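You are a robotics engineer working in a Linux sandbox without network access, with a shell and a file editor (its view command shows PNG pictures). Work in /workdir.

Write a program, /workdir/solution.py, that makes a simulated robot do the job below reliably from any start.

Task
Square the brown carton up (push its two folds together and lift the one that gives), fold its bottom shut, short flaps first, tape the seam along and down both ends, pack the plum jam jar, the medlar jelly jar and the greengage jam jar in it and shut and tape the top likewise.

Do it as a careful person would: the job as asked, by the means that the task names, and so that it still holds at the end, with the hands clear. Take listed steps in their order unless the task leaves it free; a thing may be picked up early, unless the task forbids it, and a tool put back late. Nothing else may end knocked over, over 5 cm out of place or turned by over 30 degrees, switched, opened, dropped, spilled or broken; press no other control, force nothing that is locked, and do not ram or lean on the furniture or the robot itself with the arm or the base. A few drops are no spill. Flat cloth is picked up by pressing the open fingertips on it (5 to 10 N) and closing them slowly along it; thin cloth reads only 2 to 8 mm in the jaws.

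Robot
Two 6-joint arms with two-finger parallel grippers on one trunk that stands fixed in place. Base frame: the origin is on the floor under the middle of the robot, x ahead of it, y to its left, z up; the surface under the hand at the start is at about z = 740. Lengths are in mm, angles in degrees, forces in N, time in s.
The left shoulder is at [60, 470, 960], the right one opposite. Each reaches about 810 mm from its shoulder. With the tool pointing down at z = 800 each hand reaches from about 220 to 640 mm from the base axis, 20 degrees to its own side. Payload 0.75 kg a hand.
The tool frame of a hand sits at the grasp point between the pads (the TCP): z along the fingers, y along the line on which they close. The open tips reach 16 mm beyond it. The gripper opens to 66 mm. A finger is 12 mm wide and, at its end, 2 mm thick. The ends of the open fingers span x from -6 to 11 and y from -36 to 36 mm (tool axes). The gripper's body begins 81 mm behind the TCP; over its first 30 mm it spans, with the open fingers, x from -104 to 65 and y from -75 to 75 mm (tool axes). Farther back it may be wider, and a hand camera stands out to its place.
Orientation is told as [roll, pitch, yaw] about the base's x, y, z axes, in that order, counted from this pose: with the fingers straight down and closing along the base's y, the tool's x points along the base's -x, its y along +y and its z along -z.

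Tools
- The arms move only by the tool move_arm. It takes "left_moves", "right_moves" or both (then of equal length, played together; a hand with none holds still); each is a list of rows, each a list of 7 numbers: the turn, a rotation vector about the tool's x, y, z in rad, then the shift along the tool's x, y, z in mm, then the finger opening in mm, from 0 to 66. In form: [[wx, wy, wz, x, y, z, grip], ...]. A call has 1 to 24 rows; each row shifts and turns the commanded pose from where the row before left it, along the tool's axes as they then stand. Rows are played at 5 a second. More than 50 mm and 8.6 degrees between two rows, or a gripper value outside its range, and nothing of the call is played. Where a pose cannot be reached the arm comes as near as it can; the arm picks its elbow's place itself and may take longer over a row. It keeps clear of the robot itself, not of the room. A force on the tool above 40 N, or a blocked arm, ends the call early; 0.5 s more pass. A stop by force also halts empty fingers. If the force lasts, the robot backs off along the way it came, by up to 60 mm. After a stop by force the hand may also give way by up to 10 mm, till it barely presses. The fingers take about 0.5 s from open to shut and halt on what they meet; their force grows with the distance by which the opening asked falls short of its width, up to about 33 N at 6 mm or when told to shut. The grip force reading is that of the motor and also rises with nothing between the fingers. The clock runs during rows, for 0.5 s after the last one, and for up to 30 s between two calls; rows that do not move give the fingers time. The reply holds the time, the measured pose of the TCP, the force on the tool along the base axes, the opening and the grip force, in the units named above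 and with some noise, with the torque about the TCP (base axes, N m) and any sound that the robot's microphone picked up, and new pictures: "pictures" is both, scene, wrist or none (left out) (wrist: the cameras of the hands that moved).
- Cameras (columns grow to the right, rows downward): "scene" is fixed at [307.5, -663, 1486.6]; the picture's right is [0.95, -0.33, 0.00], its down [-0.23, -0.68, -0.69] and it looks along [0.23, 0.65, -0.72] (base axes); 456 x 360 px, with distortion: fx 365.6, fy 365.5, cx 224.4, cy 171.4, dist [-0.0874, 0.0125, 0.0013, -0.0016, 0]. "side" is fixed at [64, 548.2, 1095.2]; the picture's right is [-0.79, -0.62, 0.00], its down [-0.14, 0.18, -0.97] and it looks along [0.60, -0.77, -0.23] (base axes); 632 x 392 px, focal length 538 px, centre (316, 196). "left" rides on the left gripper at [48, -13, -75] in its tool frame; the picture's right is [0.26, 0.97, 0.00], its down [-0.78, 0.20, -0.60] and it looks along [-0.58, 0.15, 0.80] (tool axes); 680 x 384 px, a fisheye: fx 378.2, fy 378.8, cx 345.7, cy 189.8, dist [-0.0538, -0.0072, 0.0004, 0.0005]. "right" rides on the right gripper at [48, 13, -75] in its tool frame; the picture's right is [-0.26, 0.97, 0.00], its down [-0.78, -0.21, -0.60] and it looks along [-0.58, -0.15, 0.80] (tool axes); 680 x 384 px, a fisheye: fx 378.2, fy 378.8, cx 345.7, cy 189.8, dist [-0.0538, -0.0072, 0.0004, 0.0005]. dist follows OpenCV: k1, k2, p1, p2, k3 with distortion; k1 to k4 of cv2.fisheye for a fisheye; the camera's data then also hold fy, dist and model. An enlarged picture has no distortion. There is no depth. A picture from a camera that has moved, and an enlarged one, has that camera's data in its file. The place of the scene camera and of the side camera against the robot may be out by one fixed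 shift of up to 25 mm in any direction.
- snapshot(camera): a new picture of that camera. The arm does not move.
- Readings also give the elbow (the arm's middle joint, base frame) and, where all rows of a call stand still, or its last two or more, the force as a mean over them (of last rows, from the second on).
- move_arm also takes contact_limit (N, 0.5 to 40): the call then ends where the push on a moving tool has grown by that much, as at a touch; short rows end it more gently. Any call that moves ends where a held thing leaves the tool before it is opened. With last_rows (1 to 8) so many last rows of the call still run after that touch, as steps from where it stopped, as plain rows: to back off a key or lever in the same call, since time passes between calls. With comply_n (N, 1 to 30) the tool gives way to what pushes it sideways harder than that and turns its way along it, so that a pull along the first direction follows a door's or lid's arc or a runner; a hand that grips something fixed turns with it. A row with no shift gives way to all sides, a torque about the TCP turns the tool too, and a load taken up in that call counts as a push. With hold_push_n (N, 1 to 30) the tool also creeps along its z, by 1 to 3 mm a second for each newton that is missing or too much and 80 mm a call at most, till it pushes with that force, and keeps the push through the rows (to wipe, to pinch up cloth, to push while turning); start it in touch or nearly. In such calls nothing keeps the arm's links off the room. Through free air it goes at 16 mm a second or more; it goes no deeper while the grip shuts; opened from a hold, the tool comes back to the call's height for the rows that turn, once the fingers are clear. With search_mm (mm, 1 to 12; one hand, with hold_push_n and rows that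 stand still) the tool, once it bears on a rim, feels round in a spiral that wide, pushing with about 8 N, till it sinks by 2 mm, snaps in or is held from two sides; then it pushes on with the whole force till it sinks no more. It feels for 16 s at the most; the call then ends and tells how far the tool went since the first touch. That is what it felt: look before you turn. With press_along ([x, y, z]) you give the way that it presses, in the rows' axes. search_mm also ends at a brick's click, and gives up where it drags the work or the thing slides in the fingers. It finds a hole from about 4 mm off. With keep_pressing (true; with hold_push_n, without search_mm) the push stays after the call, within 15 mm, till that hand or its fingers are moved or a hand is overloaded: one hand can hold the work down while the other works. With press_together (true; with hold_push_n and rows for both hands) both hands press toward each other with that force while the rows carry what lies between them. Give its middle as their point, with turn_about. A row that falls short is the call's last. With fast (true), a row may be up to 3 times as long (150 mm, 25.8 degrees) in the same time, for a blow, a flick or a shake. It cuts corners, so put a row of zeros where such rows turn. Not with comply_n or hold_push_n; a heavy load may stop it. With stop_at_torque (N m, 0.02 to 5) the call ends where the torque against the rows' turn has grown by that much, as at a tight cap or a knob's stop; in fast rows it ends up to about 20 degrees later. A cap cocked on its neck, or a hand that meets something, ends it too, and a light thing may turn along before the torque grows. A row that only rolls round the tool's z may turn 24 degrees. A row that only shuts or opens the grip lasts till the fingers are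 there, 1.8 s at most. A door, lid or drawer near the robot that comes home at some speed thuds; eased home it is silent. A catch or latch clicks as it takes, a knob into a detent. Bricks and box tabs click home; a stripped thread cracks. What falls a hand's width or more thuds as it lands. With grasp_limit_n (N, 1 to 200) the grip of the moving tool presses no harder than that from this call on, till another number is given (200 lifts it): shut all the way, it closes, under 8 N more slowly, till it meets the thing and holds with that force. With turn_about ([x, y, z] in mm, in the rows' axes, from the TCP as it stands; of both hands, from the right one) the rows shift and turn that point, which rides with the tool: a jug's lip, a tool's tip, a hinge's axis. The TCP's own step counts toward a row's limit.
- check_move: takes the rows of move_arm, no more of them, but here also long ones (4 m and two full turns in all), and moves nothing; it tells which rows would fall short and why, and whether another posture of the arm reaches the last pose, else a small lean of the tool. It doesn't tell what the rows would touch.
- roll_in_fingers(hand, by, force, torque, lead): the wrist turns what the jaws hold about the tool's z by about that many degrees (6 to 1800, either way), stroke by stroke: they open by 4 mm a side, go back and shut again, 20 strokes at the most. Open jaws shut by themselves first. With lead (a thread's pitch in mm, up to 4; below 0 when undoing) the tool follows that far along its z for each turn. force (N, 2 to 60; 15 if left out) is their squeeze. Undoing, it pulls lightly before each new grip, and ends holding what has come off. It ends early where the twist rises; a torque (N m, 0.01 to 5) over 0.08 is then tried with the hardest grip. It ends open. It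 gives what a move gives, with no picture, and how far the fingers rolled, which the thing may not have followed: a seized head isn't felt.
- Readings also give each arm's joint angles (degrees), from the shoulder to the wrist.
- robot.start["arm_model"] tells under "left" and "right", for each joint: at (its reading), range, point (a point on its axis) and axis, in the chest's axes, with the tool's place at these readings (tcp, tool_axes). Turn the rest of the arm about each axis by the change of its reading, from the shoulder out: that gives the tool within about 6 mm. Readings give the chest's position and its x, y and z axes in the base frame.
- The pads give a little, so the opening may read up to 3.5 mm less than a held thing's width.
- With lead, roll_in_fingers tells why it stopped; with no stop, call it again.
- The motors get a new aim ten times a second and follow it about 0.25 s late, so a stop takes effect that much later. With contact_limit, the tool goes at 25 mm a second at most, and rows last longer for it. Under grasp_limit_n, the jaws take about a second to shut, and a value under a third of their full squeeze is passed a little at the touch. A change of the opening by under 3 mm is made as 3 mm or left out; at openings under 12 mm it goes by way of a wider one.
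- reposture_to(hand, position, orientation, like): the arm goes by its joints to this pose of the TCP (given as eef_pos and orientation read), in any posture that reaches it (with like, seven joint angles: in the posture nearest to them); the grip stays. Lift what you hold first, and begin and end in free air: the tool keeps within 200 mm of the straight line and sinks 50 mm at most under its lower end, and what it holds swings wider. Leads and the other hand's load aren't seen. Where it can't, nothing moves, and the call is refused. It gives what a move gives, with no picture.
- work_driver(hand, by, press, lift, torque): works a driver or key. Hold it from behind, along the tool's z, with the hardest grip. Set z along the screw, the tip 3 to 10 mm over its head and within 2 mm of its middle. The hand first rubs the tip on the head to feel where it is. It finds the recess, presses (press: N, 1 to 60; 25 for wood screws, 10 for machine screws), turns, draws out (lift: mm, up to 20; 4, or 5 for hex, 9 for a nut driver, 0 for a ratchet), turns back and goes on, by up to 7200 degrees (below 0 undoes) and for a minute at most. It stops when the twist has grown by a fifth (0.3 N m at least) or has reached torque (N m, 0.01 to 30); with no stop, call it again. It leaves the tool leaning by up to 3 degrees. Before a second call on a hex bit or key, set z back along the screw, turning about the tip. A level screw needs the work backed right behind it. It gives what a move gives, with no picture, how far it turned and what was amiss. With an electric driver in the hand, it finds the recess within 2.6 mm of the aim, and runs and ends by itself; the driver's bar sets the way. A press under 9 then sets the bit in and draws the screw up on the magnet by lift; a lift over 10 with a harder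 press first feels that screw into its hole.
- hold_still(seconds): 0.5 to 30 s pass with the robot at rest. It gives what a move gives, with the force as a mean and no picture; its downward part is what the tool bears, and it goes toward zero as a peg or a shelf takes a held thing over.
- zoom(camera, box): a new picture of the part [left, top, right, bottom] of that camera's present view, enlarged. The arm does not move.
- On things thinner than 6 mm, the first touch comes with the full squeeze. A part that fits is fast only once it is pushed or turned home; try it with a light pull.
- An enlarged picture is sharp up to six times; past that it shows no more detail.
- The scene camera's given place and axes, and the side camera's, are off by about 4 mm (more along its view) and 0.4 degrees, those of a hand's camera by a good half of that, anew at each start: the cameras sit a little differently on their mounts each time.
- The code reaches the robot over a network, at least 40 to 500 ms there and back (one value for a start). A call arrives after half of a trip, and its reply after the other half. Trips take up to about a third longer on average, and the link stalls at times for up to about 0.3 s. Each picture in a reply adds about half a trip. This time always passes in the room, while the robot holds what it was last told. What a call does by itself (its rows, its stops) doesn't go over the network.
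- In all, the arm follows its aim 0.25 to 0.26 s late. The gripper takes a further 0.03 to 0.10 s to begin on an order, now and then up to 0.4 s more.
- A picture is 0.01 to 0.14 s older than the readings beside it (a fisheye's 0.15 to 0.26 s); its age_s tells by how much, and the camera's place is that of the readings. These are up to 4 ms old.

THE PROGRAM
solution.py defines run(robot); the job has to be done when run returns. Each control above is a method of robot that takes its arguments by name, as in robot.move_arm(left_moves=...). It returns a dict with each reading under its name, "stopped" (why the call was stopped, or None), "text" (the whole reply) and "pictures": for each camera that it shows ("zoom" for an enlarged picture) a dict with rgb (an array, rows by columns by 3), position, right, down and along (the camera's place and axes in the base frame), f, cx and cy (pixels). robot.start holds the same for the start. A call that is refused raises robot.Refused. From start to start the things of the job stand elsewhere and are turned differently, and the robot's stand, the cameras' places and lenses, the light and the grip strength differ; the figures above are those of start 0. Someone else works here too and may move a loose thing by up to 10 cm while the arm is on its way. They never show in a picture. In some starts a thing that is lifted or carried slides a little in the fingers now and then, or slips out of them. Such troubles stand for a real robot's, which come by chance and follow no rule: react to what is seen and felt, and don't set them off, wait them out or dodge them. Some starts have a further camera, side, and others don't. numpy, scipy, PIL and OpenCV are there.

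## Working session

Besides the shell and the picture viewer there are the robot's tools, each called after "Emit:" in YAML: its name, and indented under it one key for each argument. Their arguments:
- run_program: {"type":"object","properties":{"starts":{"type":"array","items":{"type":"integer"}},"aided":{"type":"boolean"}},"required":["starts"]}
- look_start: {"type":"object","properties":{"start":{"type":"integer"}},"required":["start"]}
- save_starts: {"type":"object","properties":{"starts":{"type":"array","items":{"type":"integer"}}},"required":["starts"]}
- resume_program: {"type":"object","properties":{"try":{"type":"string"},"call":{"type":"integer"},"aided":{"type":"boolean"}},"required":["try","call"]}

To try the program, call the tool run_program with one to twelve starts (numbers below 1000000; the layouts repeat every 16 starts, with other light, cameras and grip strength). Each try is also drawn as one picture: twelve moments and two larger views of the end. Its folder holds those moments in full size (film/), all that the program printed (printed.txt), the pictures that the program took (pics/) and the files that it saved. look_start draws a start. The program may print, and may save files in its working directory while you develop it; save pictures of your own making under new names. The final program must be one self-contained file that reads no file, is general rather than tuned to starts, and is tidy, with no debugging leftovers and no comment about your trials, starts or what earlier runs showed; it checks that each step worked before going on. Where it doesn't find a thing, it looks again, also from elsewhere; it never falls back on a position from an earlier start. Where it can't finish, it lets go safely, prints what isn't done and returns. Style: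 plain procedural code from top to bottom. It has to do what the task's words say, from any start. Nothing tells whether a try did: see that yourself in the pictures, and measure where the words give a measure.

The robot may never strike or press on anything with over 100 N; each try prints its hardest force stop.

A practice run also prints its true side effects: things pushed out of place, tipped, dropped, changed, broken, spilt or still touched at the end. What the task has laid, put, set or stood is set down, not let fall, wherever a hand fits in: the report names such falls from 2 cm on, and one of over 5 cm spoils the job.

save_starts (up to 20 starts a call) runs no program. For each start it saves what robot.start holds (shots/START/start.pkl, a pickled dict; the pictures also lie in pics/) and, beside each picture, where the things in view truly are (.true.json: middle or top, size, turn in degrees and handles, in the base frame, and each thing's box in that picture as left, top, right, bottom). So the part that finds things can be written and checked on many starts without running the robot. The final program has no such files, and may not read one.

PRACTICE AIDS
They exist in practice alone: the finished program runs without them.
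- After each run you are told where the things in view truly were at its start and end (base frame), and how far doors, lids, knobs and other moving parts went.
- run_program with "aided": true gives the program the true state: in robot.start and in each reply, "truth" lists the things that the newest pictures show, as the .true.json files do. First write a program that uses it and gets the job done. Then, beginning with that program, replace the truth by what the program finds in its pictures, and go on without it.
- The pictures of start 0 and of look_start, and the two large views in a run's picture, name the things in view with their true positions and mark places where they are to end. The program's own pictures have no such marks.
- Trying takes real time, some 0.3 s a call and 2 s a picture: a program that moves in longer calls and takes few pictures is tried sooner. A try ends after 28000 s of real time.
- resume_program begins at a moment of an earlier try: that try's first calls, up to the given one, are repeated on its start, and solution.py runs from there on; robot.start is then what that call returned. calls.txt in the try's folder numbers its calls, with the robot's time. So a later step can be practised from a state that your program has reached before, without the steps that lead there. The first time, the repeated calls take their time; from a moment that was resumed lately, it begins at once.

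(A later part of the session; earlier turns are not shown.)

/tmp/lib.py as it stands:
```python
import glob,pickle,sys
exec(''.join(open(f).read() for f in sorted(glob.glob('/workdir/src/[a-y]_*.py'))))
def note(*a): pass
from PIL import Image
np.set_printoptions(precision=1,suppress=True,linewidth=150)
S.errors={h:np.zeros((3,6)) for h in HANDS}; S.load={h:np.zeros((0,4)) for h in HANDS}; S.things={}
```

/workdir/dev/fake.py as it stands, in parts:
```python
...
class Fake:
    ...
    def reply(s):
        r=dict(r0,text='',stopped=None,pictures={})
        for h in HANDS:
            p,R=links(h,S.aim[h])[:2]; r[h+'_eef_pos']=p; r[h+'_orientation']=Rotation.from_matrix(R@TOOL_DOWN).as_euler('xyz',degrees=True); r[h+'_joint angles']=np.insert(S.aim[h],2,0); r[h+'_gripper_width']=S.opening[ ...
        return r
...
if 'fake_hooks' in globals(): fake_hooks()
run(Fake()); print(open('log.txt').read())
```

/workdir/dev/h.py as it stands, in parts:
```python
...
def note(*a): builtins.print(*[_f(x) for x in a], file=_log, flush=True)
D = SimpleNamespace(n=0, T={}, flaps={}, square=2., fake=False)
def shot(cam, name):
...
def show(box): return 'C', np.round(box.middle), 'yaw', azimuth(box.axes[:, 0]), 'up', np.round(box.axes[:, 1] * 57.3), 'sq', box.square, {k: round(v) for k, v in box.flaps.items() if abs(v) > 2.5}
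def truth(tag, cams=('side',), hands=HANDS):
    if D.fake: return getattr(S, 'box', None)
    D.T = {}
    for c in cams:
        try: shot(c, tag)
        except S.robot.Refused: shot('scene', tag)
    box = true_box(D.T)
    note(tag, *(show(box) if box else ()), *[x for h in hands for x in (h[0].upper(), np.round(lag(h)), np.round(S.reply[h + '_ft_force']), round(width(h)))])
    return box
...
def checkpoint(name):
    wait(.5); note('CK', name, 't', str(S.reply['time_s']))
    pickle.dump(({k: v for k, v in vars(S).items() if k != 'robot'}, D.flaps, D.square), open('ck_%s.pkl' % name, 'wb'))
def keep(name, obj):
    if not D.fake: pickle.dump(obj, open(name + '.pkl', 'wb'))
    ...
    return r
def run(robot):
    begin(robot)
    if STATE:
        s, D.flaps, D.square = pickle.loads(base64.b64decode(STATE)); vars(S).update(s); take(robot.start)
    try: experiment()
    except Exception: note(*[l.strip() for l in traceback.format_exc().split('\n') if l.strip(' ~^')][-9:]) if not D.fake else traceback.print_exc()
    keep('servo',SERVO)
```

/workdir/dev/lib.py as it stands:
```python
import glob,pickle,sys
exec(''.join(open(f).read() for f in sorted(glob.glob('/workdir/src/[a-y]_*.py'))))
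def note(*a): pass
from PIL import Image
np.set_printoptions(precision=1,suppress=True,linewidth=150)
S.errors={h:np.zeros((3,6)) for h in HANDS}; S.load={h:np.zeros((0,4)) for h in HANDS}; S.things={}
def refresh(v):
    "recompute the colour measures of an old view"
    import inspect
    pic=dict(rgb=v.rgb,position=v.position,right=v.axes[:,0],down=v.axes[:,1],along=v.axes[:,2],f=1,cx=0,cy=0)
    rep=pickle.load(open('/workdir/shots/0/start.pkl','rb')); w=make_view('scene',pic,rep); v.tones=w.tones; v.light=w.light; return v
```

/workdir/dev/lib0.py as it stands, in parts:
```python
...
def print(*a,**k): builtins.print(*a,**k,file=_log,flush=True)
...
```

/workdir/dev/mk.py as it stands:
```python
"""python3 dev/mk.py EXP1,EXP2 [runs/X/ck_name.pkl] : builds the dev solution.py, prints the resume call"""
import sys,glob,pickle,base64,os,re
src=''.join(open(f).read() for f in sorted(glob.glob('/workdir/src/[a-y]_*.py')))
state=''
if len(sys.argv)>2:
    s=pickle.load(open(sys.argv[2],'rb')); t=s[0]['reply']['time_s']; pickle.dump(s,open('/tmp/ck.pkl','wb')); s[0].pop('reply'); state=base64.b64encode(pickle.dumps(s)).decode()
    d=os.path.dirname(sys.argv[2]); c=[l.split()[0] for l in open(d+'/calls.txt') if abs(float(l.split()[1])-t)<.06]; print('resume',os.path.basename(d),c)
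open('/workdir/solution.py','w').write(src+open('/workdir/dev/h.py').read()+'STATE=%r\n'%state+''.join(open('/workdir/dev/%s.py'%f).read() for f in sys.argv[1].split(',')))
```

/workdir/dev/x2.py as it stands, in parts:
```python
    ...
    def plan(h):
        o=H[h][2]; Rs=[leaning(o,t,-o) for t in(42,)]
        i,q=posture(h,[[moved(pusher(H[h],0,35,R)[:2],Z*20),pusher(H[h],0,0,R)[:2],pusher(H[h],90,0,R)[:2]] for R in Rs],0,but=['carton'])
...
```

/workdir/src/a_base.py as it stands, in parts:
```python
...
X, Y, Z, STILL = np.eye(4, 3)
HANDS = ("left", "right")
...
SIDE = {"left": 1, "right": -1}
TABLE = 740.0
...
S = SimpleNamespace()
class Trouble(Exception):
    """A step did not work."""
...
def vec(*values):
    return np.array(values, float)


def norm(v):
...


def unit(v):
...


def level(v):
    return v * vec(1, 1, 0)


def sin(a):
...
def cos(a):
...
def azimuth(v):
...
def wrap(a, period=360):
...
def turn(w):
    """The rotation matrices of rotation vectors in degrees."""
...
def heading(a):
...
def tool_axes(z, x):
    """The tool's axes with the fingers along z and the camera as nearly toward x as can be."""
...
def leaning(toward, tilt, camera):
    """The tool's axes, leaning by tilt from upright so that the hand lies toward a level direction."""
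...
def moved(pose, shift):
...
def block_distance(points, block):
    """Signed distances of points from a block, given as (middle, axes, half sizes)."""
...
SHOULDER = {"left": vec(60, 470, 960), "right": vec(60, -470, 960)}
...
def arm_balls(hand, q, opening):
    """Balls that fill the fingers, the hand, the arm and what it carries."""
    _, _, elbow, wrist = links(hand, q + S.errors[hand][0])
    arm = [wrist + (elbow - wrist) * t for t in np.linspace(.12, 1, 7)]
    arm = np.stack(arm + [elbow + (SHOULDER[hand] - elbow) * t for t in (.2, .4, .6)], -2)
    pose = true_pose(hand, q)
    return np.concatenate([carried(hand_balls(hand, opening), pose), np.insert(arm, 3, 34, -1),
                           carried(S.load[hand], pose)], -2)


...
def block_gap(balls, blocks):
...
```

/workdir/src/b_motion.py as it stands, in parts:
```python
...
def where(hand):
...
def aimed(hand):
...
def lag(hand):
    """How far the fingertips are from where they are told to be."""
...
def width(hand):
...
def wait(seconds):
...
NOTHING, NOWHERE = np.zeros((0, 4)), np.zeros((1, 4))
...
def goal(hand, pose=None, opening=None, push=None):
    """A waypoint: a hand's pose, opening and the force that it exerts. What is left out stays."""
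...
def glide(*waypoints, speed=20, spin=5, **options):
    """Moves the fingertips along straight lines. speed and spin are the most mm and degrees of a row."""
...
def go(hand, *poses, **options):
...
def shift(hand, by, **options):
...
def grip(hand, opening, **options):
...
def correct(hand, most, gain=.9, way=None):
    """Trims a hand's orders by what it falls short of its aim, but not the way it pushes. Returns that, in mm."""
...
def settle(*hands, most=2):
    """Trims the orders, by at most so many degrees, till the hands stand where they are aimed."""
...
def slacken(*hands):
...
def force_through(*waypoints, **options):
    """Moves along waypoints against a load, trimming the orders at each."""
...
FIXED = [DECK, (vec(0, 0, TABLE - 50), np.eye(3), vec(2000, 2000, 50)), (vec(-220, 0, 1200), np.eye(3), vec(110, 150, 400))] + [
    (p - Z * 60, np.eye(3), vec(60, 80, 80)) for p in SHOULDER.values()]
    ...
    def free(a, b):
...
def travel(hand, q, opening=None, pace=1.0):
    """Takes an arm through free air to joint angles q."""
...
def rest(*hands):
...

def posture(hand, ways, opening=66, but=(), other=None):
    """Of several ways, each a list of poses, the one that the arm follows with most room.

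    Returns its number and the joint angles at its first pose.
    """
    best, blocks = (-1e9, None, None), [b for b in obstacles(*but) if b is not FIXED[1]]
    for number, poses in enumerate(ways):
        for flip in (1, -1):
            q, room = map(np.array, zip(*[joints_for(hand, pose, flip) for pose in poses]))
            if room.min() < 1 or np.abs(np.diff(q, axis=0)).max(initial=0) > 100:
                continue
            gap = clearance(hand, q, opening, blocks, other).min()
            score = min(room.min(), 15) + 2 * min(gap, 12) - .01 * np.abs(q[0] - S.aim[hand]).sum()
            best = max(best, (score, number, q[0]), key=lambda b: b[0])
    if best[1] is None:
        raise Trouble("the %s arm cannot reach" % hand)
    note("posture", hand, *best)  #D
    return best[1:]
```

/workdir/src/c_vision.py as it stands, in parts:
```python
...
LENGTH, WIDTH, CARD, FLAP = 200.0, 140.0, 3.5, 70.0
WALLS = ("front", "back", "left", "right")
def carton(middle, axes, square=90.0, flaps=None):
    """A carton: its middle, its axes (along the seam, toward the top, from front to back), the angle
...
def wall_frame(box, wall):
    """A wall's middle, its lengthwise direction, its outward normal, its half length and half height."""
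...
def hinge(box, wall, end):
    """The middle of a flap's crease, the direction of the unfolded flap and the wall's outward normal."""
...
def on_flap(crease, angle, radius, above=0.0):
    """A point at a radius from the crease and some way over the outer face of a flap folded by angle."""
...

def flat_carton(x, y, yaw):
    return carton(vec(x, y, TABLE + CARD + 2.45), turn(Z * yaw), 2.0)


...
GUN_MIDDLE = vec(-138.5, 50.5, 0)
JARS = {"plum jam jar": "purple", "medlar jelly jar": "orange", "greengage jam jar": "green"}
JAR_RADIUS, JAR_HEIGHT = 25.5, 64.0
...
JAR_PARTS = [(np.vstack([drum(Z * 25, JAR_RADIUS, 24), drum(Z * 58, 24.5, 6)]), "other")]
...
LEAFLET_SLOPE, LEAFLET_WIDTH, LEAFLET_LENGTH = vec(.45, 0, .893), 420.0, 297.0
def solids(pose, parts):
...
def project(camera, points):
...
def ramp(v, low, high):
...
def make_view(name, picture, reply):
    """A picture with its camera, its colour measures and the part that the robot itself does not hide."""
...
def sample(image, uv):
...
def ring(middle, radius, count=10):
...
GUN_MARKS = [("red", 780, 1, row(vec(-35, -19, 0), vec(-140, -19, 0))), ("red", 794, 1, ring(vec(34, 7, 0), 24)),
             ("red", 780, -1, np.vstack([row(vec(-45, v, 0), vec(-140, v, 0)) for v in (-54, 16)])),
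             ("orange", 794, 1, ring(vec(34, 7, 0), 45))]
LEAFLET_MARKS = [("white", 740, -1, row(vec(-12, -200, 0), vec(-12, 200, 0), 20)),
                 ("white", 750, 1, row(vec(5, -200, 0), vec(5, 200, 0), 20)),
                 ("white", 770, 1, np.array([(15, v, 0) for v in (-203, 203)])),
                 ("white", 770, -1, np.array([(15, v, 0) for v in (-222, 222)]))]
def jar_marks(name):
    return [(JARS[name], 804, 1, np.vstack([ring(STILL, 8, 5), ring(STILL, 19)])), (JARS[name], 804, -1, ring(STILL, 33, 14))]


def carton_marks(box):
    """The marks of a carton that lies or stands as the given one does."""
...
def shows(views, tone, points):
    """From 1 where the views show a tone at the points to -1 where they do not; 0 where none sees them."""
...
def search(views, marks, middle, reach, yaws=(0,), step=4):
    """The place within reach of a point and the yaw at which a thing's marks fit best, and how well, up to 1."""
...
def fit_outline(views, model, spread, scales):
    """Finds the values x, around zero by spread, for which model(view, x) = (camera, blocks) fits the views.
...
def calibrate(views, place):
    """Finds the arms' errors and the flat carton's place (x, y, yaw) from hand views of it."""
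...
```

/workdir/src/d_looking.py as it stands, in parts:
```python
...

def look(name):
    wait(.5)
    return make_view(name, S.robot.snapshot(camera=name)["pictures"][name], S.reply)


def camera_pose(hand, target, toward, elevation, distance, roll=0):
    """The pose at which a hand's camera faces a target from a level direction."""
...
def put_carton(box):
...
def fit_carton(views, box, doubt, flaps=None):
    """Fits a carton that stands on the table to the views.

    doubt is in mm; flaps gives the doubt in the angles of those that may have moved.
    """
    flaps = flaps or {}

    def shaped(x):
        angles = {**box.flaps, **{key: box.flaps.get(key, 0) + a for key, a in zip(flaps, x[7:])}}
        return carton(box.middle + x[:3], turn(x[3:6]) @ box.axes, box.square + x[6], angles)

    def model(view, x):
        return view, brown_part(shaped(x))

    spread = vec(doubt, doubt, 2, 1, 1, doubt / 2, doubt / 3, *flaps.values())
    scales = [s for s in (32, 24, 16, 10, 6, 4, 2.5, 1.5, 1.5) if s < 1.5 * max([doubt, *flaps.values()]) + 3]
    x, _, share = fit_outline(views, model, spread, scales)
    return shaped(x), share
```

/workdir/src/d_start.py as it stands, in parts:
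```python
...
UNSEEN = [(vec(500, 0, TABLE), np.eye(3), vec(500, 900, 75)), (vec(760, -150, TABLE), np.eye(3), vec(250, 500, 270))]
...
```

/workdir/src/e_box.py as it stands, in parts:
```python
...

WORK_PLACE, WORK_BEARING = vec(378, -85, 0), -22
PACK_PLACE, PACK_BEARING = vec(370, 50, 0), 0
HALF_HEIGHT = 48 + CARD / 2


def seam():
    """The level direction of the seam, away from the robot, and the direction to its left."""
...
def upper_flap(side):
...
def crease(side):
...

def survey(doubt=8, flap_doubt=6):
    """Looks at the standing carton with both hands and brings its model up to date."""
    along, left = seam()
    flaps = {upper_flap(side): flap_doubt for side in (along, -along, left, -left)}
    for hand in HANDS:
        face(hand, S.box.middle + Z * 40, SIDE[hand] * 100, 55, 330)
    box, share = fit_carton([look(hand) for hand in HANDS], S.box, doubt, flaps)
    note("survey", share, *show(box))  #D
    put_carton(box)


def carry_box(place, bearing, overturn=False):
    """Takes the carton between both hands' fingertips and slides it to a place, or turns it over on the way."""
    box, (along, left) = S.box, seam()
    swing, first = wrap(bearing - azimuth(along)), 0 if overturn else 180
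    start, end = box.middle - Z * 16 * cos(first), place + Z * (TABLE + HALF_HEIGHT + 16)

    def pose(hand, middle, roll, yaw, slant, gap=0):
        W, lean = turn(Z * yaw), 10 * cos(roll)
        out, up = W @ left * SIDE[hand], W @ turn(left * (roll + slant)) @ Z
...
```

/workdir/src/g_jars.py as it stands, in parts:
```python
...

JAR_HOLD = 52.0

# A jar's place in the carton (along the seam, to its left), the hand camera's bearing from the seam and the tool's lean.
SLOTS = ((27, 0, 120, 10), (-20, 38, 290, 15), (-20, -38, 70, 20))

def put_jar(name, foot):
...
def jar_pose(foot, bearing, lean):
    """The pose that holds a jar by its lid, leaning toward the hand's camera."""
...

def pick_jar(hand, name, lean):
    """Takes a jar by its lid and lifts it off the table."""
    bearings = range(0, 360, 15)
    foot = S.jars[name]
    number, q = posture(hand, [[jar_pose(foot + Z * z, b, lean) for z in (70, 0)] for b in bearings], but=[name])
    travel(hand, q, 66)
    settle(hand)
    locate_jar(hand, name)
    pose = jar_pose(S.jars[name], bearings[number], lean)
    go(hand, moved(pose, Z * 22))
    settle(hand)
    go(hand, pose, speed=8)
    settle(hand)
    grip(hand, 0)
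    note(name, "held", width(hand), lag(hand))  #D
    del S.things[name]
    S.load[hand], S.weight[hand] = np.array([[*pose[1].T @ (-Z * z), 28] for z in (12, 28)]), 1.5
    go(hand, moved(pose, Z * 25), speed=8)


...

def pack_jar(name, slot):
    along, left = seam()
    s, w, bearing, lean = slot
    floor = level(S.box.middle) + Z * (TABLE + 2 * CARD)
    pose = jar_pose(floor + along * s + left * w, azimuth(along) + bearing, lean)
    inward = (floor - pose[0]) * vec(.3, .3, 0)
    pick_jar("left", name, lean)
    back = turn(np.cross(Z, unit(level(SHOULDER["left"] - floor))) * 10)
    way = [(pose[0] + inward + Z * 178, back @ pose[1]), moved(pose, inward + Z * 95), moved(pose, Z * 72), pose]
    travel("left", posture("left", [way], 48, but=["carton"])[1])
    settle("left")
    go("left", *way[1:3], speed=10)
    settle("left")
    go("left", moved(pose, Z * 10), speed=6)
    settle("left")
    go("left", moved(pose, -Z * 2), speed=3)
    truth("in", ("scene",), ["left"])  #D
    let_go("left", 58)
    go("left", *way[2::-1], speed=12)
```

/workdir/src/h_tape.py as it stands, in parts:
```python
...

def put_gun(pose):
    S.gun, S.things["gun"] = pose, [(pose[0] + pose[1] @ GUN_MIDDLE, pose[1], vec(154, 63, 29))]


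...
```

View /workdir/v/a.png

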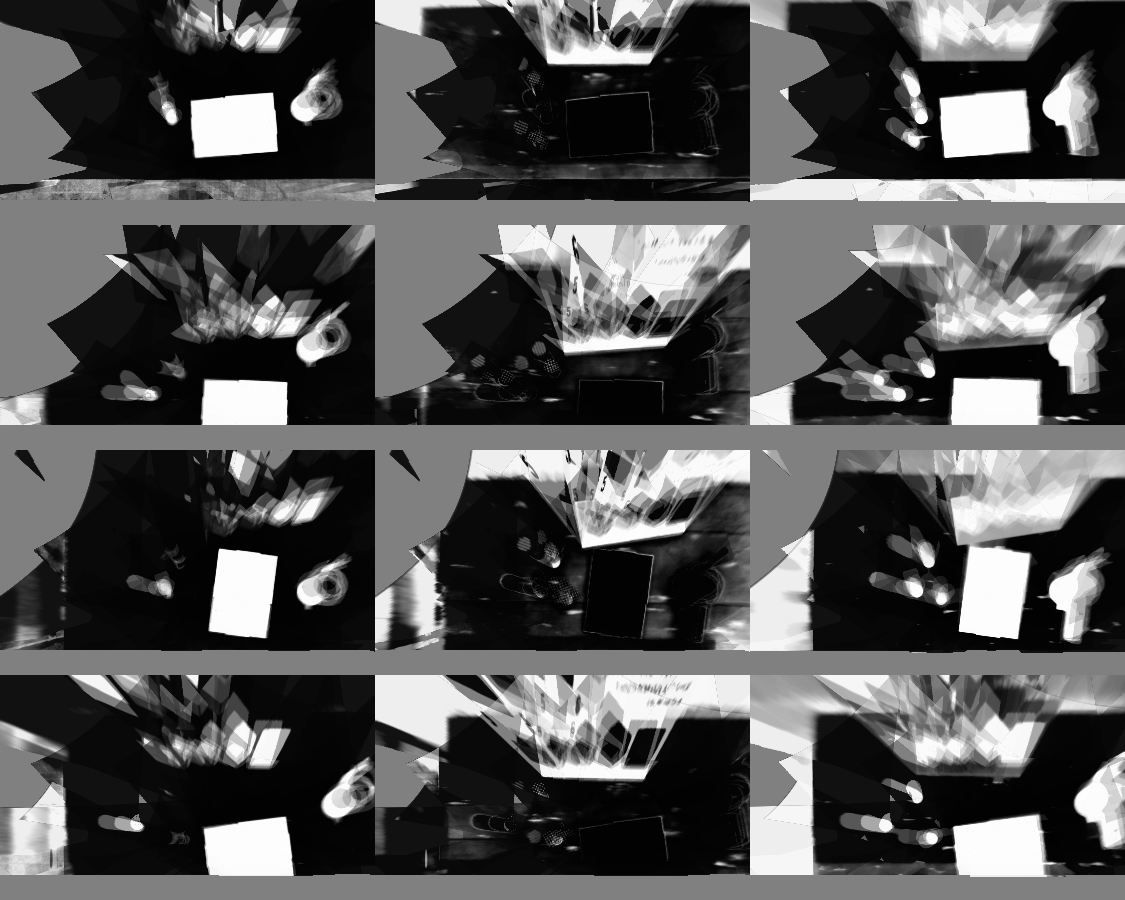

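```bash
cd /workdir; python3 - <<'E'
s=open('src/c_vision.py').read()
s=s.replace('''    return [(JARS[name], 804, 1, np.vstack([ring(STILL, 8, 5), ring(STILL, 19)])), (JARS[name], 804, -1, ring(STILL, 33, 14))]
''','''    return [(JARS[name], 804, 1, np.vstack([ring(STILL, 8, 5), ring(STILL, 19)])), (JARS[name], 804, -1, ring(STILL, 33, 14)),
            ("other", TABLE, 1, ring(STILL, 18))]
''')
s=s.replace('''def flat_carton(x, y, yaw):
    return carton(vec(x, y, TABLE + CARD + 2.45), turn(Z * yaw), 2.0)
''','''def flat_carton(x, y, yaw, square=2.0):
    """A carton that lies on its front wall."""
    return carton(vec(x, y, TABLE + CARD + WIDTH / 2 * sin(square)), turn(Z * yaw), square)


def standing(box):
    return abs(box.axes[2, 1]) > .7
''')
open('src/c_vision.py','w').write(s)

s=open('src/d_looking.py').read()
s=s.replace('''        return carton(box.middle + x[:3], turn(x[3:6]) @ box.axes, box.square + x[6], angles)
''','''        rise = 0 if standing(box) else WIDTH / 2 * (sin(box.square + x[6]) - sin(box.square))
        return carton(box.middle + x[:3] + Z * rise, turn(x[3:6]) @ box.axes, box.square + x[6], angles)
''').replace("Fits a carton that stands on the table","Fits a carton on the table")
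s+='''

def survey(doubt=8, flap_doubt=6, others=()):
    """Looks at the carton with both hands and brings its model up to date. others: shapes that it may have instead."""
    views, first = [], S.box
    flaps = {(wall, 1 if first.axes[2, 1] > 0 else -1): flap_doubt for wall in WALLS if standing(first)}
    for bearing, elevation, distance in ((100, 55, 330), (140, 62, 430))[not standing(first):] + ((120, 72, 470),):
        for hand in HANDS:
            face(hand, first.middle + Z * 40 * standing(first), SIDE[hand] * bearing, elevation, distance)
        views += [look(hand) for hand in HANDS]
        box, share = fit_carton(views, first, doubt, flaps)
        for shape in (first, *others):
            if share < .9:
                yaw = azimuth(shape.axes[:, 0])
                place, found, _ = search(views, carton_marks(shape), shape.middle, 140, yaw + np.arange(-40, 41, 4), 5)
                guess = carton(place + Z * shape.middle[2], turn(Z * (found - yaw)) @ shape.axes, shape.square, shape.flaps)
                box, share = max((box, share), fit_carton(views, guess, 14, flaps), key=lambda fit: fit[1])
        note("survey", share, *show(box))  #D
        if share > .8:
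            put_carton(box)
            truth("  is", (), ())  #D
            return
    raise Trouble("the carton does not look as it should")
'''
open('src/d_looking.py','w').write(s)

s=open('src/e_box.py').read()
a=s.index('def survey'); b=s.index('def carry_box')
s=s[:a]+'''def out_of_place(place, bearing):
    return norm(level(S.box.middle - place)) > 15 or abs(wrap(bearing - azimuth(seam()[0]))) > 5


def lead_by_flap(place, bearing):
    """Takes the open carton by an upright long flap and leads it to a place."""
    box, (along, left) = S.box, seam()
    spot = on_flap(crease(-left), box.flaps.get(upper_flap(-left), 0), 48, -CARD / 2)
    swing, start = wrap(bearing - azimuth(along)), level(box.middle)

    def pose(axes, share, height):
        W = turn(Z * swing * share)
        return start + (place - start) * share + W @ (spot - start) + Z * height, W @ axes

    choices = [tool_axes(-Z, camera) for camera in (along, -along)]
    number, q = posture("right", [[pose(axes, 0, 60)] + [pose(axes, t, 0) for t in (0, .5, 1)] for axes in choices], 36, but=["carton"])
    axes = choices[number]
    travel("right", q, 36)
    go("right", pose(axes, 0, 30))
    settle("right")
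    go("right", pose(axes, 0, 0), speed=10)
    pinch_card()
    go("right", *[pose(axes, t, 5) for t in np.linspace(0, 1, 7)], speed=10, spin=3)
    settle("right")
    go("right", pose(axes, 1, 0))
    grip("right", 36)
    go("right", pose(axes, 1, 60))
    put_carton(carton(place + Z * box.middle[2], turn(Z * swing) @ box.axes, box.square, box.flaps))
    survey()


'''+s[b:]
s=s.replace('''WORK_PLACE, WORK_BEARING = vec(378, -85, 0), -22
PACK_PLACE, PACK_BEARING = vec(370, 50, 0), 0
HALF_HEIGHT = 48 + CARD / 2

''','''WORK_BEARING, PACK_BEARING, PACK_PLACE = -22, 0, vec(370, 50, 0)
HALF_HEIGHT = 48 + CARD / 2


def work_place():
    """Where both arms reach the carton well, and the tape gun stays clear of the leaflet."""
    return vec(np.clip(S.back - 190, 348, 385), -85, 0)

''')
open('src/e_box.py','w').write(s)

s=open('src/d_start.py').read()
s+='''

def sight_flat_carton(count):
    """Calibrates both arms on the flat carton. Returns the views."""
    views = calibration_views(S.box.middle, count)
    place, yaw, _ = search(views, carton_marks(S.box), S.box.middle, 140, azimuth(S.box.axes[:, 0]) + np.arange(-30, 31, 3), 6)
    before = S.errors
    place, agreeing = calibrate(views, vec(*place[:2], yaw))
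    note("calibrated", place, agreeing, S.errors)  #D
    if agreeing < count - 2:
        S.errors = before
        raise Trouble("the views of the flat carton do not agree")
    put_carton(flat_carton(*place))
    return list(map(placed, views))


def slot_light(views, box):
    """How light the flat carton is where the slots between its upper flaps should be, the darker half of it."""
    slots = box.middle + np.array([(-30, s * v, 6) for v in range(60, 115, 6) for s in (1, -1)]) @ box.axes.T
    found = [sample(v.light, project(v, slots))[sample(v.clear, project(v, slots)) > .99] for v in views]
    return np.mean(np.concatenate(found))


def find_things(bearing):
    S.things = {"unseen": UNSEEN}
    views = overview(bearing)
    place, yaw, score = search(views, carton_marks(flat_carton(0, 0, 0)), vec(400, -120, 0), 280, range(-160, 20, 3), 6)
    if score < .3:
        raise Trouble("the carton is not to be seen")
    put_carton(flat_carton(*place[:2], yaw))
    views = sight_flat_carton(6) + list(map(placed, views))
    note("slots", *[slot_light(views, flat_carton(*S.box.middle[:2], azimuth(S.box.axes[:, 0]) + t)) for t in (0, 180)])  #D
    put_carton(min((flat_carton(*S.box.middle[:2], azimuth(S.box.axes[:, 0]) + t) for t in (0, 180)), key=lambda box: slot_light(views, box)))
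    jars = {name: search(views, jar_marks(name), vec(450, 150, 0), 330) for name in JARS}
    gun = search(views, GUN_MARKS, vec(440, -480, 0), 260, range(0, 360, 4))
    leaflet = search(views, LEAFLET_MARKS, vec(650, -150, 0), 240, range(-30, 31, 2), 5)
    note(jars, gun, leaflet)  #D
    if min(found[2] for found in (gun, leaflet, *jars.values())) < .3:
        raise Trouble("a jar, the tape gun or the leaflet is not to be seen")
    del S.things["unseen"]
    for name, found in jars.items():
        put_jar(name, found[0] + Z * TABLE)
    put_gun(gun_at(*gun[0][:2], gun[1]))
    W = turn(Z * leaflet[1])
    axes = W @ tool_axes(LEAFLET_SLOPE, X)
    S.things["leaflet"] = [(leaflet[0] + Z * TABLE + axes @ vec(20, 0, LEAFLET_LENGTH / 2), axes, vec(20, LEAFLET_WIDTH / 2 + 8, LEAFLET_LENGTH / 2))]
    S.back = leaflet[0][0] - LEAFLET_WIDTH / 2 * abs(W[0, 1])
    S.parking = [foot for foot in PARKING if shows(views, "other", ring(foot, 45)).mean() < -.1]
    note("parking", S.parking)  #D
'''
open('src/d_start.py','w').write(s)

s=open('src/g_jars.py').read()
a=s.index('def pick_jar'); b=s.index('def pack_jar')
s=s[:a]+'''def locate_jar(hand, name):
    """Finds a jar anew, from where the hand stands or else from farther off. Returns how far off it was thought to be."""
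    views, thought = [], S.jars[name]
    for bearing in (None, 180, 120, 240):
        if bearing:
            face(hand, thought, bearing, 68, 380)
        views.append(look(hand))
        place, _, score = search(views, jar_marks(name), thought, 150, step=3)
        x, _, share = fit_outline(views, lambda view, x: (view, solids((place + vec(*x, TABLE), np.eye(3)), JAR_PARTS)),
                                  vec(8, 8), (16, 10, 6, 4, 2.5, 1.5))
        note(name, place + vec(*x, 0), score, share)  #D
        if score > .35 and share > .7:
            put_jar(name, place + vec(*x, TABLE))
            return norm(S.jars[name] - thought) + 100 * bool(bearing)
    raise Trouble("the %s is not to be seen" % name)


def jar_posture(hand, name, foot, lean, height, opening):
    """The bearing at which a hand comes down best on a jar's place, and its joint angles at a height over it."""
    bearings = range(0, 360, 15)
    number, q = posture(hand, [[jar_pose(foot + Z * z, b, lean) for z in (height, 0)] for b in bearings], opening, but=[name], least=2)
    return bearings[number], q


def pick_jar(hand, name, leans):
    """Takes a jar by its lid and lifts it off the table, at the first of the leans that the arm can. Returns that."""
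    for _ in range(3):
        lean, (bearing, q) = first_that_works(lambda lean: jar_posture(hand, name, S.jars[name], lean, 70, 66), leans)
        travel(hand, q, 66)
        settle(hand)
        if locate_jar(hand, name) > 25:
            continue
        pose = jar_pose(S.jars[name], bearing, lean)
        go(hand, moved(pose, Z * 22))
        settle(hand)
        go(hand, pose, speed=8)
        settle(hand)
        if norm(lag(hand)) < 6:
            grip(hand, 0)
        note(name, "held", lean, width(hand), lag(hand))  #D
        if holds_jar(hand):
            del S.things[name]
            S.load[hand], S.weight[hand] = np.array([[*pose[1].T @ (-Z * z), 28] for z in (12, 28)]), 1.5
            go(hand, moved(pose, Z * 25), speed=8)
            return lean
        let_go(hand, 66)
        go(hand, moved(pose, Z * 70))
    raise Trouble("the %s could not be taken" % name)


def holds_jar(hand):
    return 42 < width(hand) < 54


def let_go(hand, opening):
    S.load[hand], S.weight[hand], S.point[hand] = NOTHING, 0, STILL
    grip(hand, opening)


def move_jar(hand, name, spots):
    """Sets a jar down on the first of the spots that is free."""
    others = [block for thing, blocks in S.things.items() if thing != name for block in blocks]
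    spots = [foot for foot in spots if block_gap(np.r_[foot + Z * 30, JAR_RADIUS][None], others) > 28]
    lean = pick_jar(hand, name, (15, 25, 35, 45, 55))
    foot, (bearing, q) = first_that_works(lambda foot: jar_posture(hand, name, foot, lean, 25, 48), spots)
    pose = jar_pose(foot, bearing, lean)
    travel(hand, q)
    settle(hand)
    go(hand, moved(pose, -Z * 3), speed=4)
    let_go(hand, 66)
    go(hand, moved(pose, Z * 50))
    put_jar(name, foot)


def park_jars():
    """Clears the middle of the table."""
    for name in sorted(JARS, key=lambda name: norm(S.jars[name] - SHOULDER["left"])):
        if norm(level(S.jars[name] - SHOULDER["left"])) > 720:
            rest("left")
            move_jar("right", name, HANDOVER)
            rest("right")
        if not (490 < S.jars[name][0] < 630 and S.jars[name][1] > 295):
            move_jar("left", name, S.parking)
    rest("left")


'''+s[b:]
s=s.replace('pick_jar("left", name, lean)','pick_jar("left", name, [lean])')
s=s.replace('''JAR_HOLD = 52.0
''','''JAR_HOLD = 52.0
PARKING = [vec(x, y, TABLE) for x, y in ((590, 400), (500, 400), (545, 315), (500, 490), (590, 490), (630, 310), (410, 480))]
HANDOVER = [vec(x, y, TABLE) for x, y in ((440, 60), (360, 100), (520, 60), (330, 20), (450, 150))]
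''')
open('src/g_jars.py','w').write(s)

s=open('src/b_motion.py').read()
s=s.replace('def posture(hand, ways, opening=66, but=(), other=None):','def posture(hand, ways, opening=66, but=(), other=None, least=-1e9):')
s=s.replace('''    Returns its number and the joint angles at its first pose.
''','''    Returns its number and the joint angles at its first pose. least is the gap that it has to keep.
''')
s=s.replace('''            best = max(best, (score, number, q[0]), key=lambda b: b[0])
''','''            if gap > least and score > best[0]:
                best = score, number, q[0]
''')
s=s.replace('''    note("posture", hand, *best)  #D
''','''    best[0] > 25 or note("posture", hand, *best)  #D
''')
s+='''

def first_that_works(plan, choices):
    for choice in choices:
        try:
            return choice, plan(choice)
        except Trouble:
            pass
    raise Trouble("the arm has no room or reach for a step")
'''
open('src/b_motion.py','w').write(s)

s=open('src/h_tape.py').read()
s=s.replace('''def put_gun(pose):''','''def gun_at(x, y, yaw):
    """The pose of the gun as it lies with its middle at a place."""
    return vec(x, y, TABLE + 30) - turn(Z * yaw) @ GUN_MIDDLE, turn(Z * yaw)


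def put_gun(pose):''')
open('src/h_tape.py','w').write(s)
E
cat > src/d_up.py <<'E'


# ---------------------------------------------------------------- setting the carton up

def drag_carton(place, yaw):
    """Slides the flat carton toward a place under the right fingertips, and turns it by a part of a turn."""
    box = S.box
    start, swing = level(box.middle), np.clip(wrap(yaw - azimuth(box.axes[:, 0])), -95, 95)
    spot = box.axes @ vec(45, 20, 0) + Z * (TABLE + 11)
    steps = [(start + (place - start) * min(1.6 * t, 1), swing * t * t) for t in np.linspace(0, 1, 9)]

    def pose(axes, middle, angle, height=0):
        return middle + turn(Z * angle) @ spot + Z * height, turn(Z * angle) @ axes

    choices = [tool_axes(-Z, heading(camera)) for camera in range(0, 360, 30)]
    number, q = posture("right", [[pose(axes, *steps[0], 60)] + [pose(axes, *step) for step in steps[::2]] for axes in choices], but=["carton"])
    axes = choices[number]
    rest("left")
    travel("right", q, 66)
    go("right", pose(axes, *steps[0], 12))
    settle("right")
    glide(goal("right", pose(axes, *steps[0])), goal("right", push=-Z * 9), speed=5)
    force_through(*[goal("right", pose(axes, *step)) for step in steps[1:] + steps[-1:] * 2], speed=8, spin=3)
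    truth("dragged")  #D
    slacken("right")
    glide(goal("right", pose(axes, *steps[-1], 5), None, STILL), goal("right", pose(axes, *steps[-1], 60)))
    put_carton(flat_carton(*place[:2], azimuth(box.axes[:, 0]) + swing))


def centre_carton():
    """Brings the flat carton to lie between the arms, with the fold that gives on the right."""
    place = vec(np.clip(S.back - 132, 350, 405), -55, 0)
    for _ in range(5):
        survey()
        if S.box.square > 15 or norm((S.box.middle - place) * vec(1, .5, 0)) < 10 and abs(wrap(azimuth(S.box.axes[:, 0]) + 90)) < 4:
            return
        drag_carton(place, -90)
    raise Trouble("the flat carton does not slide")


def open_carton(tilt, force):
    """The left fingertips back one fold, while the right ones push the other and lift it till the walls have gone past square."""
    box = S.box
    along, up = unit(level(box.axes[:, 0])), unit(level(box.axes[:, 1]))
    pivot = level(wall_frame(box, "front")[0]) + along * LENGTH / 2 + Z * (TABLE + CARD)
    fold, lifting = level(pivot) - along * (LENGTH + 1) + Z * (TABLE + 1.5), leaning(along, tilt, along)

    def lifter(angle, gap=0, push=STILL):
        wall, face = along * cos(angle) + Z * sin(angle), along * sin(angle) - Z * cos(angle)
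        corner = pivot + wall * WIDTH + (face * CARD - wall * 9) * ramp(angle, 30, 80) + along * gap
        return {"right": ((corner + lifting[:, 0] * 6, lifting), 50, push)}

    def squeeze(angle):
        push = -along * cos(angle / 2.4) - Z * sin(angle / 2.4)
        push *= np.interp(angle, (20, 60), (force, 5))
        return lifter(angle, 0, push) | goal("left", push=-level(push) - Z * 4)

    def span():
        return norm(where("right")[0] - where("left")[0])

    choices = [leaning(-along, 49, camera) for camera in (up, -up)]
    number, q = posture("left", [[(fold - along * 30 + Z * 70, axes), (fold, axes)] for axes in choices], 0, but=["carton"])
    backing, first = choices[number], max(box.square, 2)
    way = [lifter(first, 25), lifter(first), lifter(70), lifter(138)]
    travel("left", q, 0)
    travel("right", posture("right", [[moved(way[0]["right"][0], Z * 60)] + [w["right"][0] for w in way]], 50, but=["carton"], other=NOWHERE)[1], 50)
    for gap, height, down in ((10, 12, 0), (8, 0, 2)):
        glide(goal("left", (fold - along * gap + Z * height, backing), 0, -Z * down)
              | goal("right", moved(lifter(first, gap)["right"][0], Z * height), 50, -Z * down), speed=8)
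        if not down:
            settle(*HANDS)
    glide(goal("left", (fold, backing), 0, along * 2 - Z * 3) | lifter(first, 0, -along * 2 - Z * 2), speed=3)
    glide(squeeze(first), squeeze(first))
    truth("squeezed")  #D
    flat = span()
    angles = [angle for angle in (6, 10, 15, 22, 30, 40, 52, 65, 80, 92, 102, 110) if angle > first]
    for angle in angles:
        glide(squeeze(angle), speed=5)
        correct("right", vec(7, 3, 3, 4, 6, 4), .7)
        note(angle, "span", flat - span())  #D
        angle in (15, 40, 80, 110) and truth("opening")  #D
        if angle == 40 and first < 15 and span() > flat - 9:
            slacken("right")
            glide(squeeze(20), squeeze(3), lifter(3, 20) | goal("left", (fold - along * 15 + Z * 3, backing), 0, STILL), speed=6)
            glide({hand: (moved(aimed(hand), Z * 70), None, None) for hand in HANDS})
            return
    slacken("right")
    press = -Z * 6 - along * 2
    glide(lifter(114, 0, press), speed=4)
    glide(lifter(122, 0, press) | goal("left", (fold - along * 45 + Z * 4, backing), 0, STILL), speed=6)
    go("left", (fold - along * 170 + Z * 130, backing))
    truth("left out")  #D
    glide(lifter(130, 0, press), lifter(139, 0, press * 1.5), lifter(139), speed=4)
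    truth("overbent")  #D
    glide(lifter(120), lifter(105), lifter(92, 10), lifter(88, 30), speed=8)
    shift("right", Z * 70 + along * 20)
    put_carton(flat_carton(*(pivot - along * (LENGTH / 2 + 20))[:2], azimuth(along), 90))


def square_up():
    for tilt, force in ((41, 18), (37, 22), (45, 22), (41, 26), (39, 14)):
        open_carton(tilt, force)
        survey(20, others=[flat_carton(*S.box.middle[:2], azimuth(S.box.axes[:, 0]), square) for square in (90, 70, 45, 20, 2)])
        if S.box.square > 85:
            return
        if S.box.square < 15:
            centre_carton()
    raise Trouble("the carton does not square up")


def pinch_card():
    grip("right", 0)
    note("pinch", width("right"), lag("right"))  #D


def stand_up():
    """Takes the lying carton by a short bottom flap and stands it on its top flaps."""
    box, place = S.box, work_place()
    along, up = unit(level(box.axes[:, 0])), unit(level(box.axes[:, 1]))
    swing, start = wrap(WORK_BEARING + 180 - azimuth(along)), level(box.middle)

    def grasp(pitch, height, radius, back=0):
        axes = tool_axes(up * cos(pitch) - Z * sin(pitch), -Z)
        return on_flap(hinge(box, "right", -1), 0, radius, -CARD / 2) + Z * height - axes[:, 2] * back, axes

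    def motion(tip, yaw, lift):
        W = turn(Z * swing * yaw) @ turn(-along * tip)
        height = TABLE + (WIDTH / 2 + CARD) * cos(tip) + (48 + FLAP) * sin(tip) + lift
        return start + (place - start) * tip / 90 + Z * height, W

    def carrying(pose, step):
        middle, W = motion(*step)
        return middle + W @ (pose[0] - box.middle), W @ pose[1]

    steps = [(0, 0, 25)] + [(90 * min(1.3 * t, 1), t * t, 25) for t in np.linspace(0, 1, 13)[1:]] + [(90, 1, 10)]
    holds = ((42, 5, 48), (48, 8, 52), (55, 1, 53))
    number, q = posture("right", [[moved(grasp(*hold, 50), Z * 30), grasp(*hold)] + [carrying(grasp(*hold), step) for step in steps]
                                  for hold in holds], 30, but=["carton"], other=NOWHERE)
    hold = holds[number]
    rest("left")
    travel("right", q, 30)
    go("right", moved(grasp(*hold, 36), Z * 8))
    settle("right")
    go("right", grasp(*hold), speed=8)
    settle("right")
    pinch_card()
    S.weight["right"], S.load["right"] = .7, np.r_[grasp(*hold)[1].T @ (box.middle - grasp(*hold)[0]), 70][None]
    go("right", *[carrying(grasp(*hold), step) for step in steps], speed=12, spin=4)
    settle("right")
    truth("upended")  #D
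    go("right", carrying(grasp(*hold), (90, 1, -2)), speed=3)
    let_go("right", 30)
    go("right", carrying(grasp(*hold, 70), (90, 1, 0)), speed=10)
    middle, W = motion(90, 1, 0)
    put_carton(carton(middle, W @ box.axes, box.square, box.flaps))
    survey(15)
E
python3 - <<'E'
s=open('/workdir/dev/h.py').read()
s=s.replace("    D.T = {}\n    for c in cams:","    D.T = {} if cams else dict(D.last)\n    for c in cams:")
s=s.replace("D = SimpleNamespace(n=0,","D = SimpleNamespace(last={}, raw=[], n=0,")
s=s.replace("def run(robot):",'''def look(name):
    wait(.5); r=S.robot.snapshot(camera=name); v=make_view(name,r['pictures'][name],S.reply); D.n+=1
    D.last={**(D.last if D.n-getattr(D,'lastn',0)==1 else {}),**{t['name']:t for t in r.get('truth') or []}}; D.lastn=D.n
    keep('v%03d'%D.n,(name,r['pictures'][name],{k:x for k,x in S.reply.items() if k not in('pictures','truth')},r.get('truth'),S.errors,getattr(S,'box',None),sys._getframe(1).f_code.co_name))
    return v
def run(robot):''')
open('/workdir/dev/h.py','w').write(s)
E
cat > dev/z2.py <<'E'
def experiment():
    find_things(0); checkpoint('found'); park_jars(); centre_carton(); sight_flat_carton(8); truth('flat'); checkpoint('flat')
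    square_up(); checkpoint('square'); stand_up()
    if out_of_place(work_place(),WORK_BEARING): lead_by_flap(work_place(),WORK_BEARING)
    checkpoint('stands')
E
cat > dev/zf.py <<'E'
def experiment():
    park_jars(); centre_carton(); square_up(); stand_up(); S.box.middle+=vec(20,30,0); lead_by_flap(work_place(),WORK_BEARING)
E
cat > dev/dry.py <<'E'
"""python3 dev/dry.py RUNDIR... : dry run of dev/zf.py after find_things on the saved views of a 063 run"""
import sys,os,pickle,subprocess
subprocess.run('python3 dev/mk.py zf',shell=True,cwd='/workdir')
src=open('/workdir/dev/fake.py').read(); d=sys.argv[1]
raw=pickle.load(open('/workdir/runs/%s/raw.pkl'%d,'rb')); pickle.dump((0,raw[0][2]) and ({},raw[0][2]),open('/tmp/ck0.pkl','wb')); sys.argv[1]='/tmp/ck0.pkl'
exec(src[:src.index("run(Fake())")])
_ex=experiment
def overview(b): return [make_view(*x[:3]) for x in raw[:4]]
def calibration_views(t,c): return [make_view(*x[:3]) for x in raw[4:]]
def survey(*a,**k): pass
def locate_jar(h,n): return 0
def holds_jar(h): return True
def experiment(): find_things(0); _ex()
_oc=open_carton
def open_carton(*a): S.box=carton(S.box.middle,S.box.axes,2); _oc(*a)
run(Fake()); print(open('log.txt').read())
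E
python3 dev/dry.py 063_start6 2>&1 | cut -c1-260 | grep -v span
```

```text
calibrated (258 -229 -92) 6 left:((0.46 0.41 -0.58 0.61 -0.08 -2.6) (-0.05 -1.7 0.3 -0.07 0.26 -0.04) (0.98 1.5 0.29 0.24 -0.58 -0.05)) right:((0.32 -0.49 0.82 -2.3 1.9 2.3) (0.05 1.7 -1.9 -0.03 -0.11 0.03) (-2.6 -0.43 5.7 -0.11 -0.01 0.06))
slots 4 4.7
plum jam jar:((374 230 0) 0 0.73) medlar jelly jar:((318 150 0) 0 0.55) greengage jam jar:((410 30 0) 0 0.78) ((472 -500 0) 0 0.53) ((505 -215 0) 4 0.97)
parking ((590 400 740) (500 400 740) (545 315 740) (500 490 740) (590 490 740) (630 310 740) (410 480 740))
plum jam jar held 15 0 (0 -0 0)
medlar jelly jar held 15 0 (0 0 0)
greengage jam jar held 15 0 (-0 0 0)
posture right 23 1 (86 19.7 105 -46 61 110)
pinch 0 (-0 -0 0)
pinch 0 (0 -0 0)
```

```bash
cd /workdir; for s in 0 13 14; do python3 dev/dry.py 063_start$s 2>&1 | cut -c1-200 | grep -v -E "span|calibrated|pinch"; done; python3 dev/mk.py z2
```

```text
slots 4.5 5.2
plum jam jar:((430 90 0) 0 0.8) medlar jelly jar:((526 62 0) 0 0.69) greengage jam jar:((630 90 0) 0 0.86) ((536 -480 0) 8 0.68) ((750 -155 0) 2 0.97)
parking ((590 400 740) (500 400 740) (545 315 740) (500 490 740) (590 490 740) (630 310 740) (410 480 740))
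plum jam jar held 15 0 (-0 0 0)
posture left 25 8 (38 50 45 10.2 70 -21)
medlar jelly jar held 15 0 (-0 0 0)
greengage jam jar held 35 0 (-0 0 0)

slots 4.1 5.1
plum jam jar:((398 -18 0) 0 0.82) medlar jelly jar:((430 78 0) 0 0.78) greengage jam jar:((546 30 0) 0 0.74) ((396 -496 0) 348 0.74) ((645 -290 0) 10 0.91)
parking ((590 400 740) (500 400 740) (545 315 740) (500 490 740) (590 490 740) (630 310 740) (410 480 740))
medlar jelly jar held 15 0 (-0 0 0)
plum jam jar held 15 0 (-0 0 0)
posture left 20 8 (38 51 46 11.9 60 -26)
HIT l fixed:-2 go(hand, pose, speed=8)
HIT l fixed:-2 grip(hand, 0)
greengage jam jar held 25 0 (-0 0 0)
HIT l fixed:-1 go(hand, moved(pose, Z * 25), speed=8)
posture right 22 5 (31 35 83 2.9 60 62)
HIT r fixed:-1 force_through(*[goal("right", pose(axes, *step)) for step in
HIT r fixed:-6 force_through(*[goal("right", pose(axes, *step)) for step in
HIT r fixed:-5 force_through(*[goal("right", pose(axes, *step)) for step in
HIT r fixed:-1 force_through(*[goal("right", pose(axes, *step)) for step in

slots 4.1 4.9
plum jam jar:((506 78 0) 0 0.66) medlar jelly jar:((394 210 0) 0 0.46) greengage jam jar:((346 22 0) 0 0.82) ((448 -608 0) 8 0.45) ((595 -130 0) 0 0.94)
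parking ((590 400 740) (500 400 740) (545 315 740) (500 490 740) (590 490 740) (630 310 740) (410 480 740))
medlar jelly jar held 15 0 (0 -0 0)
greengage jam jar held 15 0 (-0 0 0)
plum jam jar held 15 0 (-0 0 0)
```

```bash
cd /workdir; python3 - <<'E'
exec(open('/workdir/dev/lib.py').read())
for q in (vec(38,51,46,11.9,60,-26),vec(38,58,46,11.9,60,-26),vec(38,65,46,11.9,60,-26)):
    B=arm_balls('left',q,66)
    for k,b in enumerate(FIXED): d=block_distance(B[:,:3],b)-B[:,3]; print(k,d.argmin(),round(d.min()),end=' | ')
    print()
E
```

```text
0 39 150 | 1 0 128 | 2 39 326 | 3 39 11 | 4 21 548 | 
0 39 136 | 1 0 48 | 2 39 327 | 3 39 4 | 4 21 548 | 
0 39 122 | 1 0 -29 | 2 39 327 | 3 39 1 | 4 21 547 | 
```

```bash
cd /workdir; sed -i 's/for t in (.2, .4, .6)\], -2)/for t in (.15, .3, .45)], -2)/' src/a_base.py; python3 dev/dry.py 063_start13 2>&1 | cut -c1-200 | grep -v -E "span|calibrated|pinch|^plum jam jar:|parking"; python3 dev/mk.py z2
```

```text
slots 4.1 5.1
medlar jelly jar held 15 0 (-0 0 0)
plum jam jar held 15 0 (-0 0 0)
greengage jam jar held 25 0 (-0 0 0)
```

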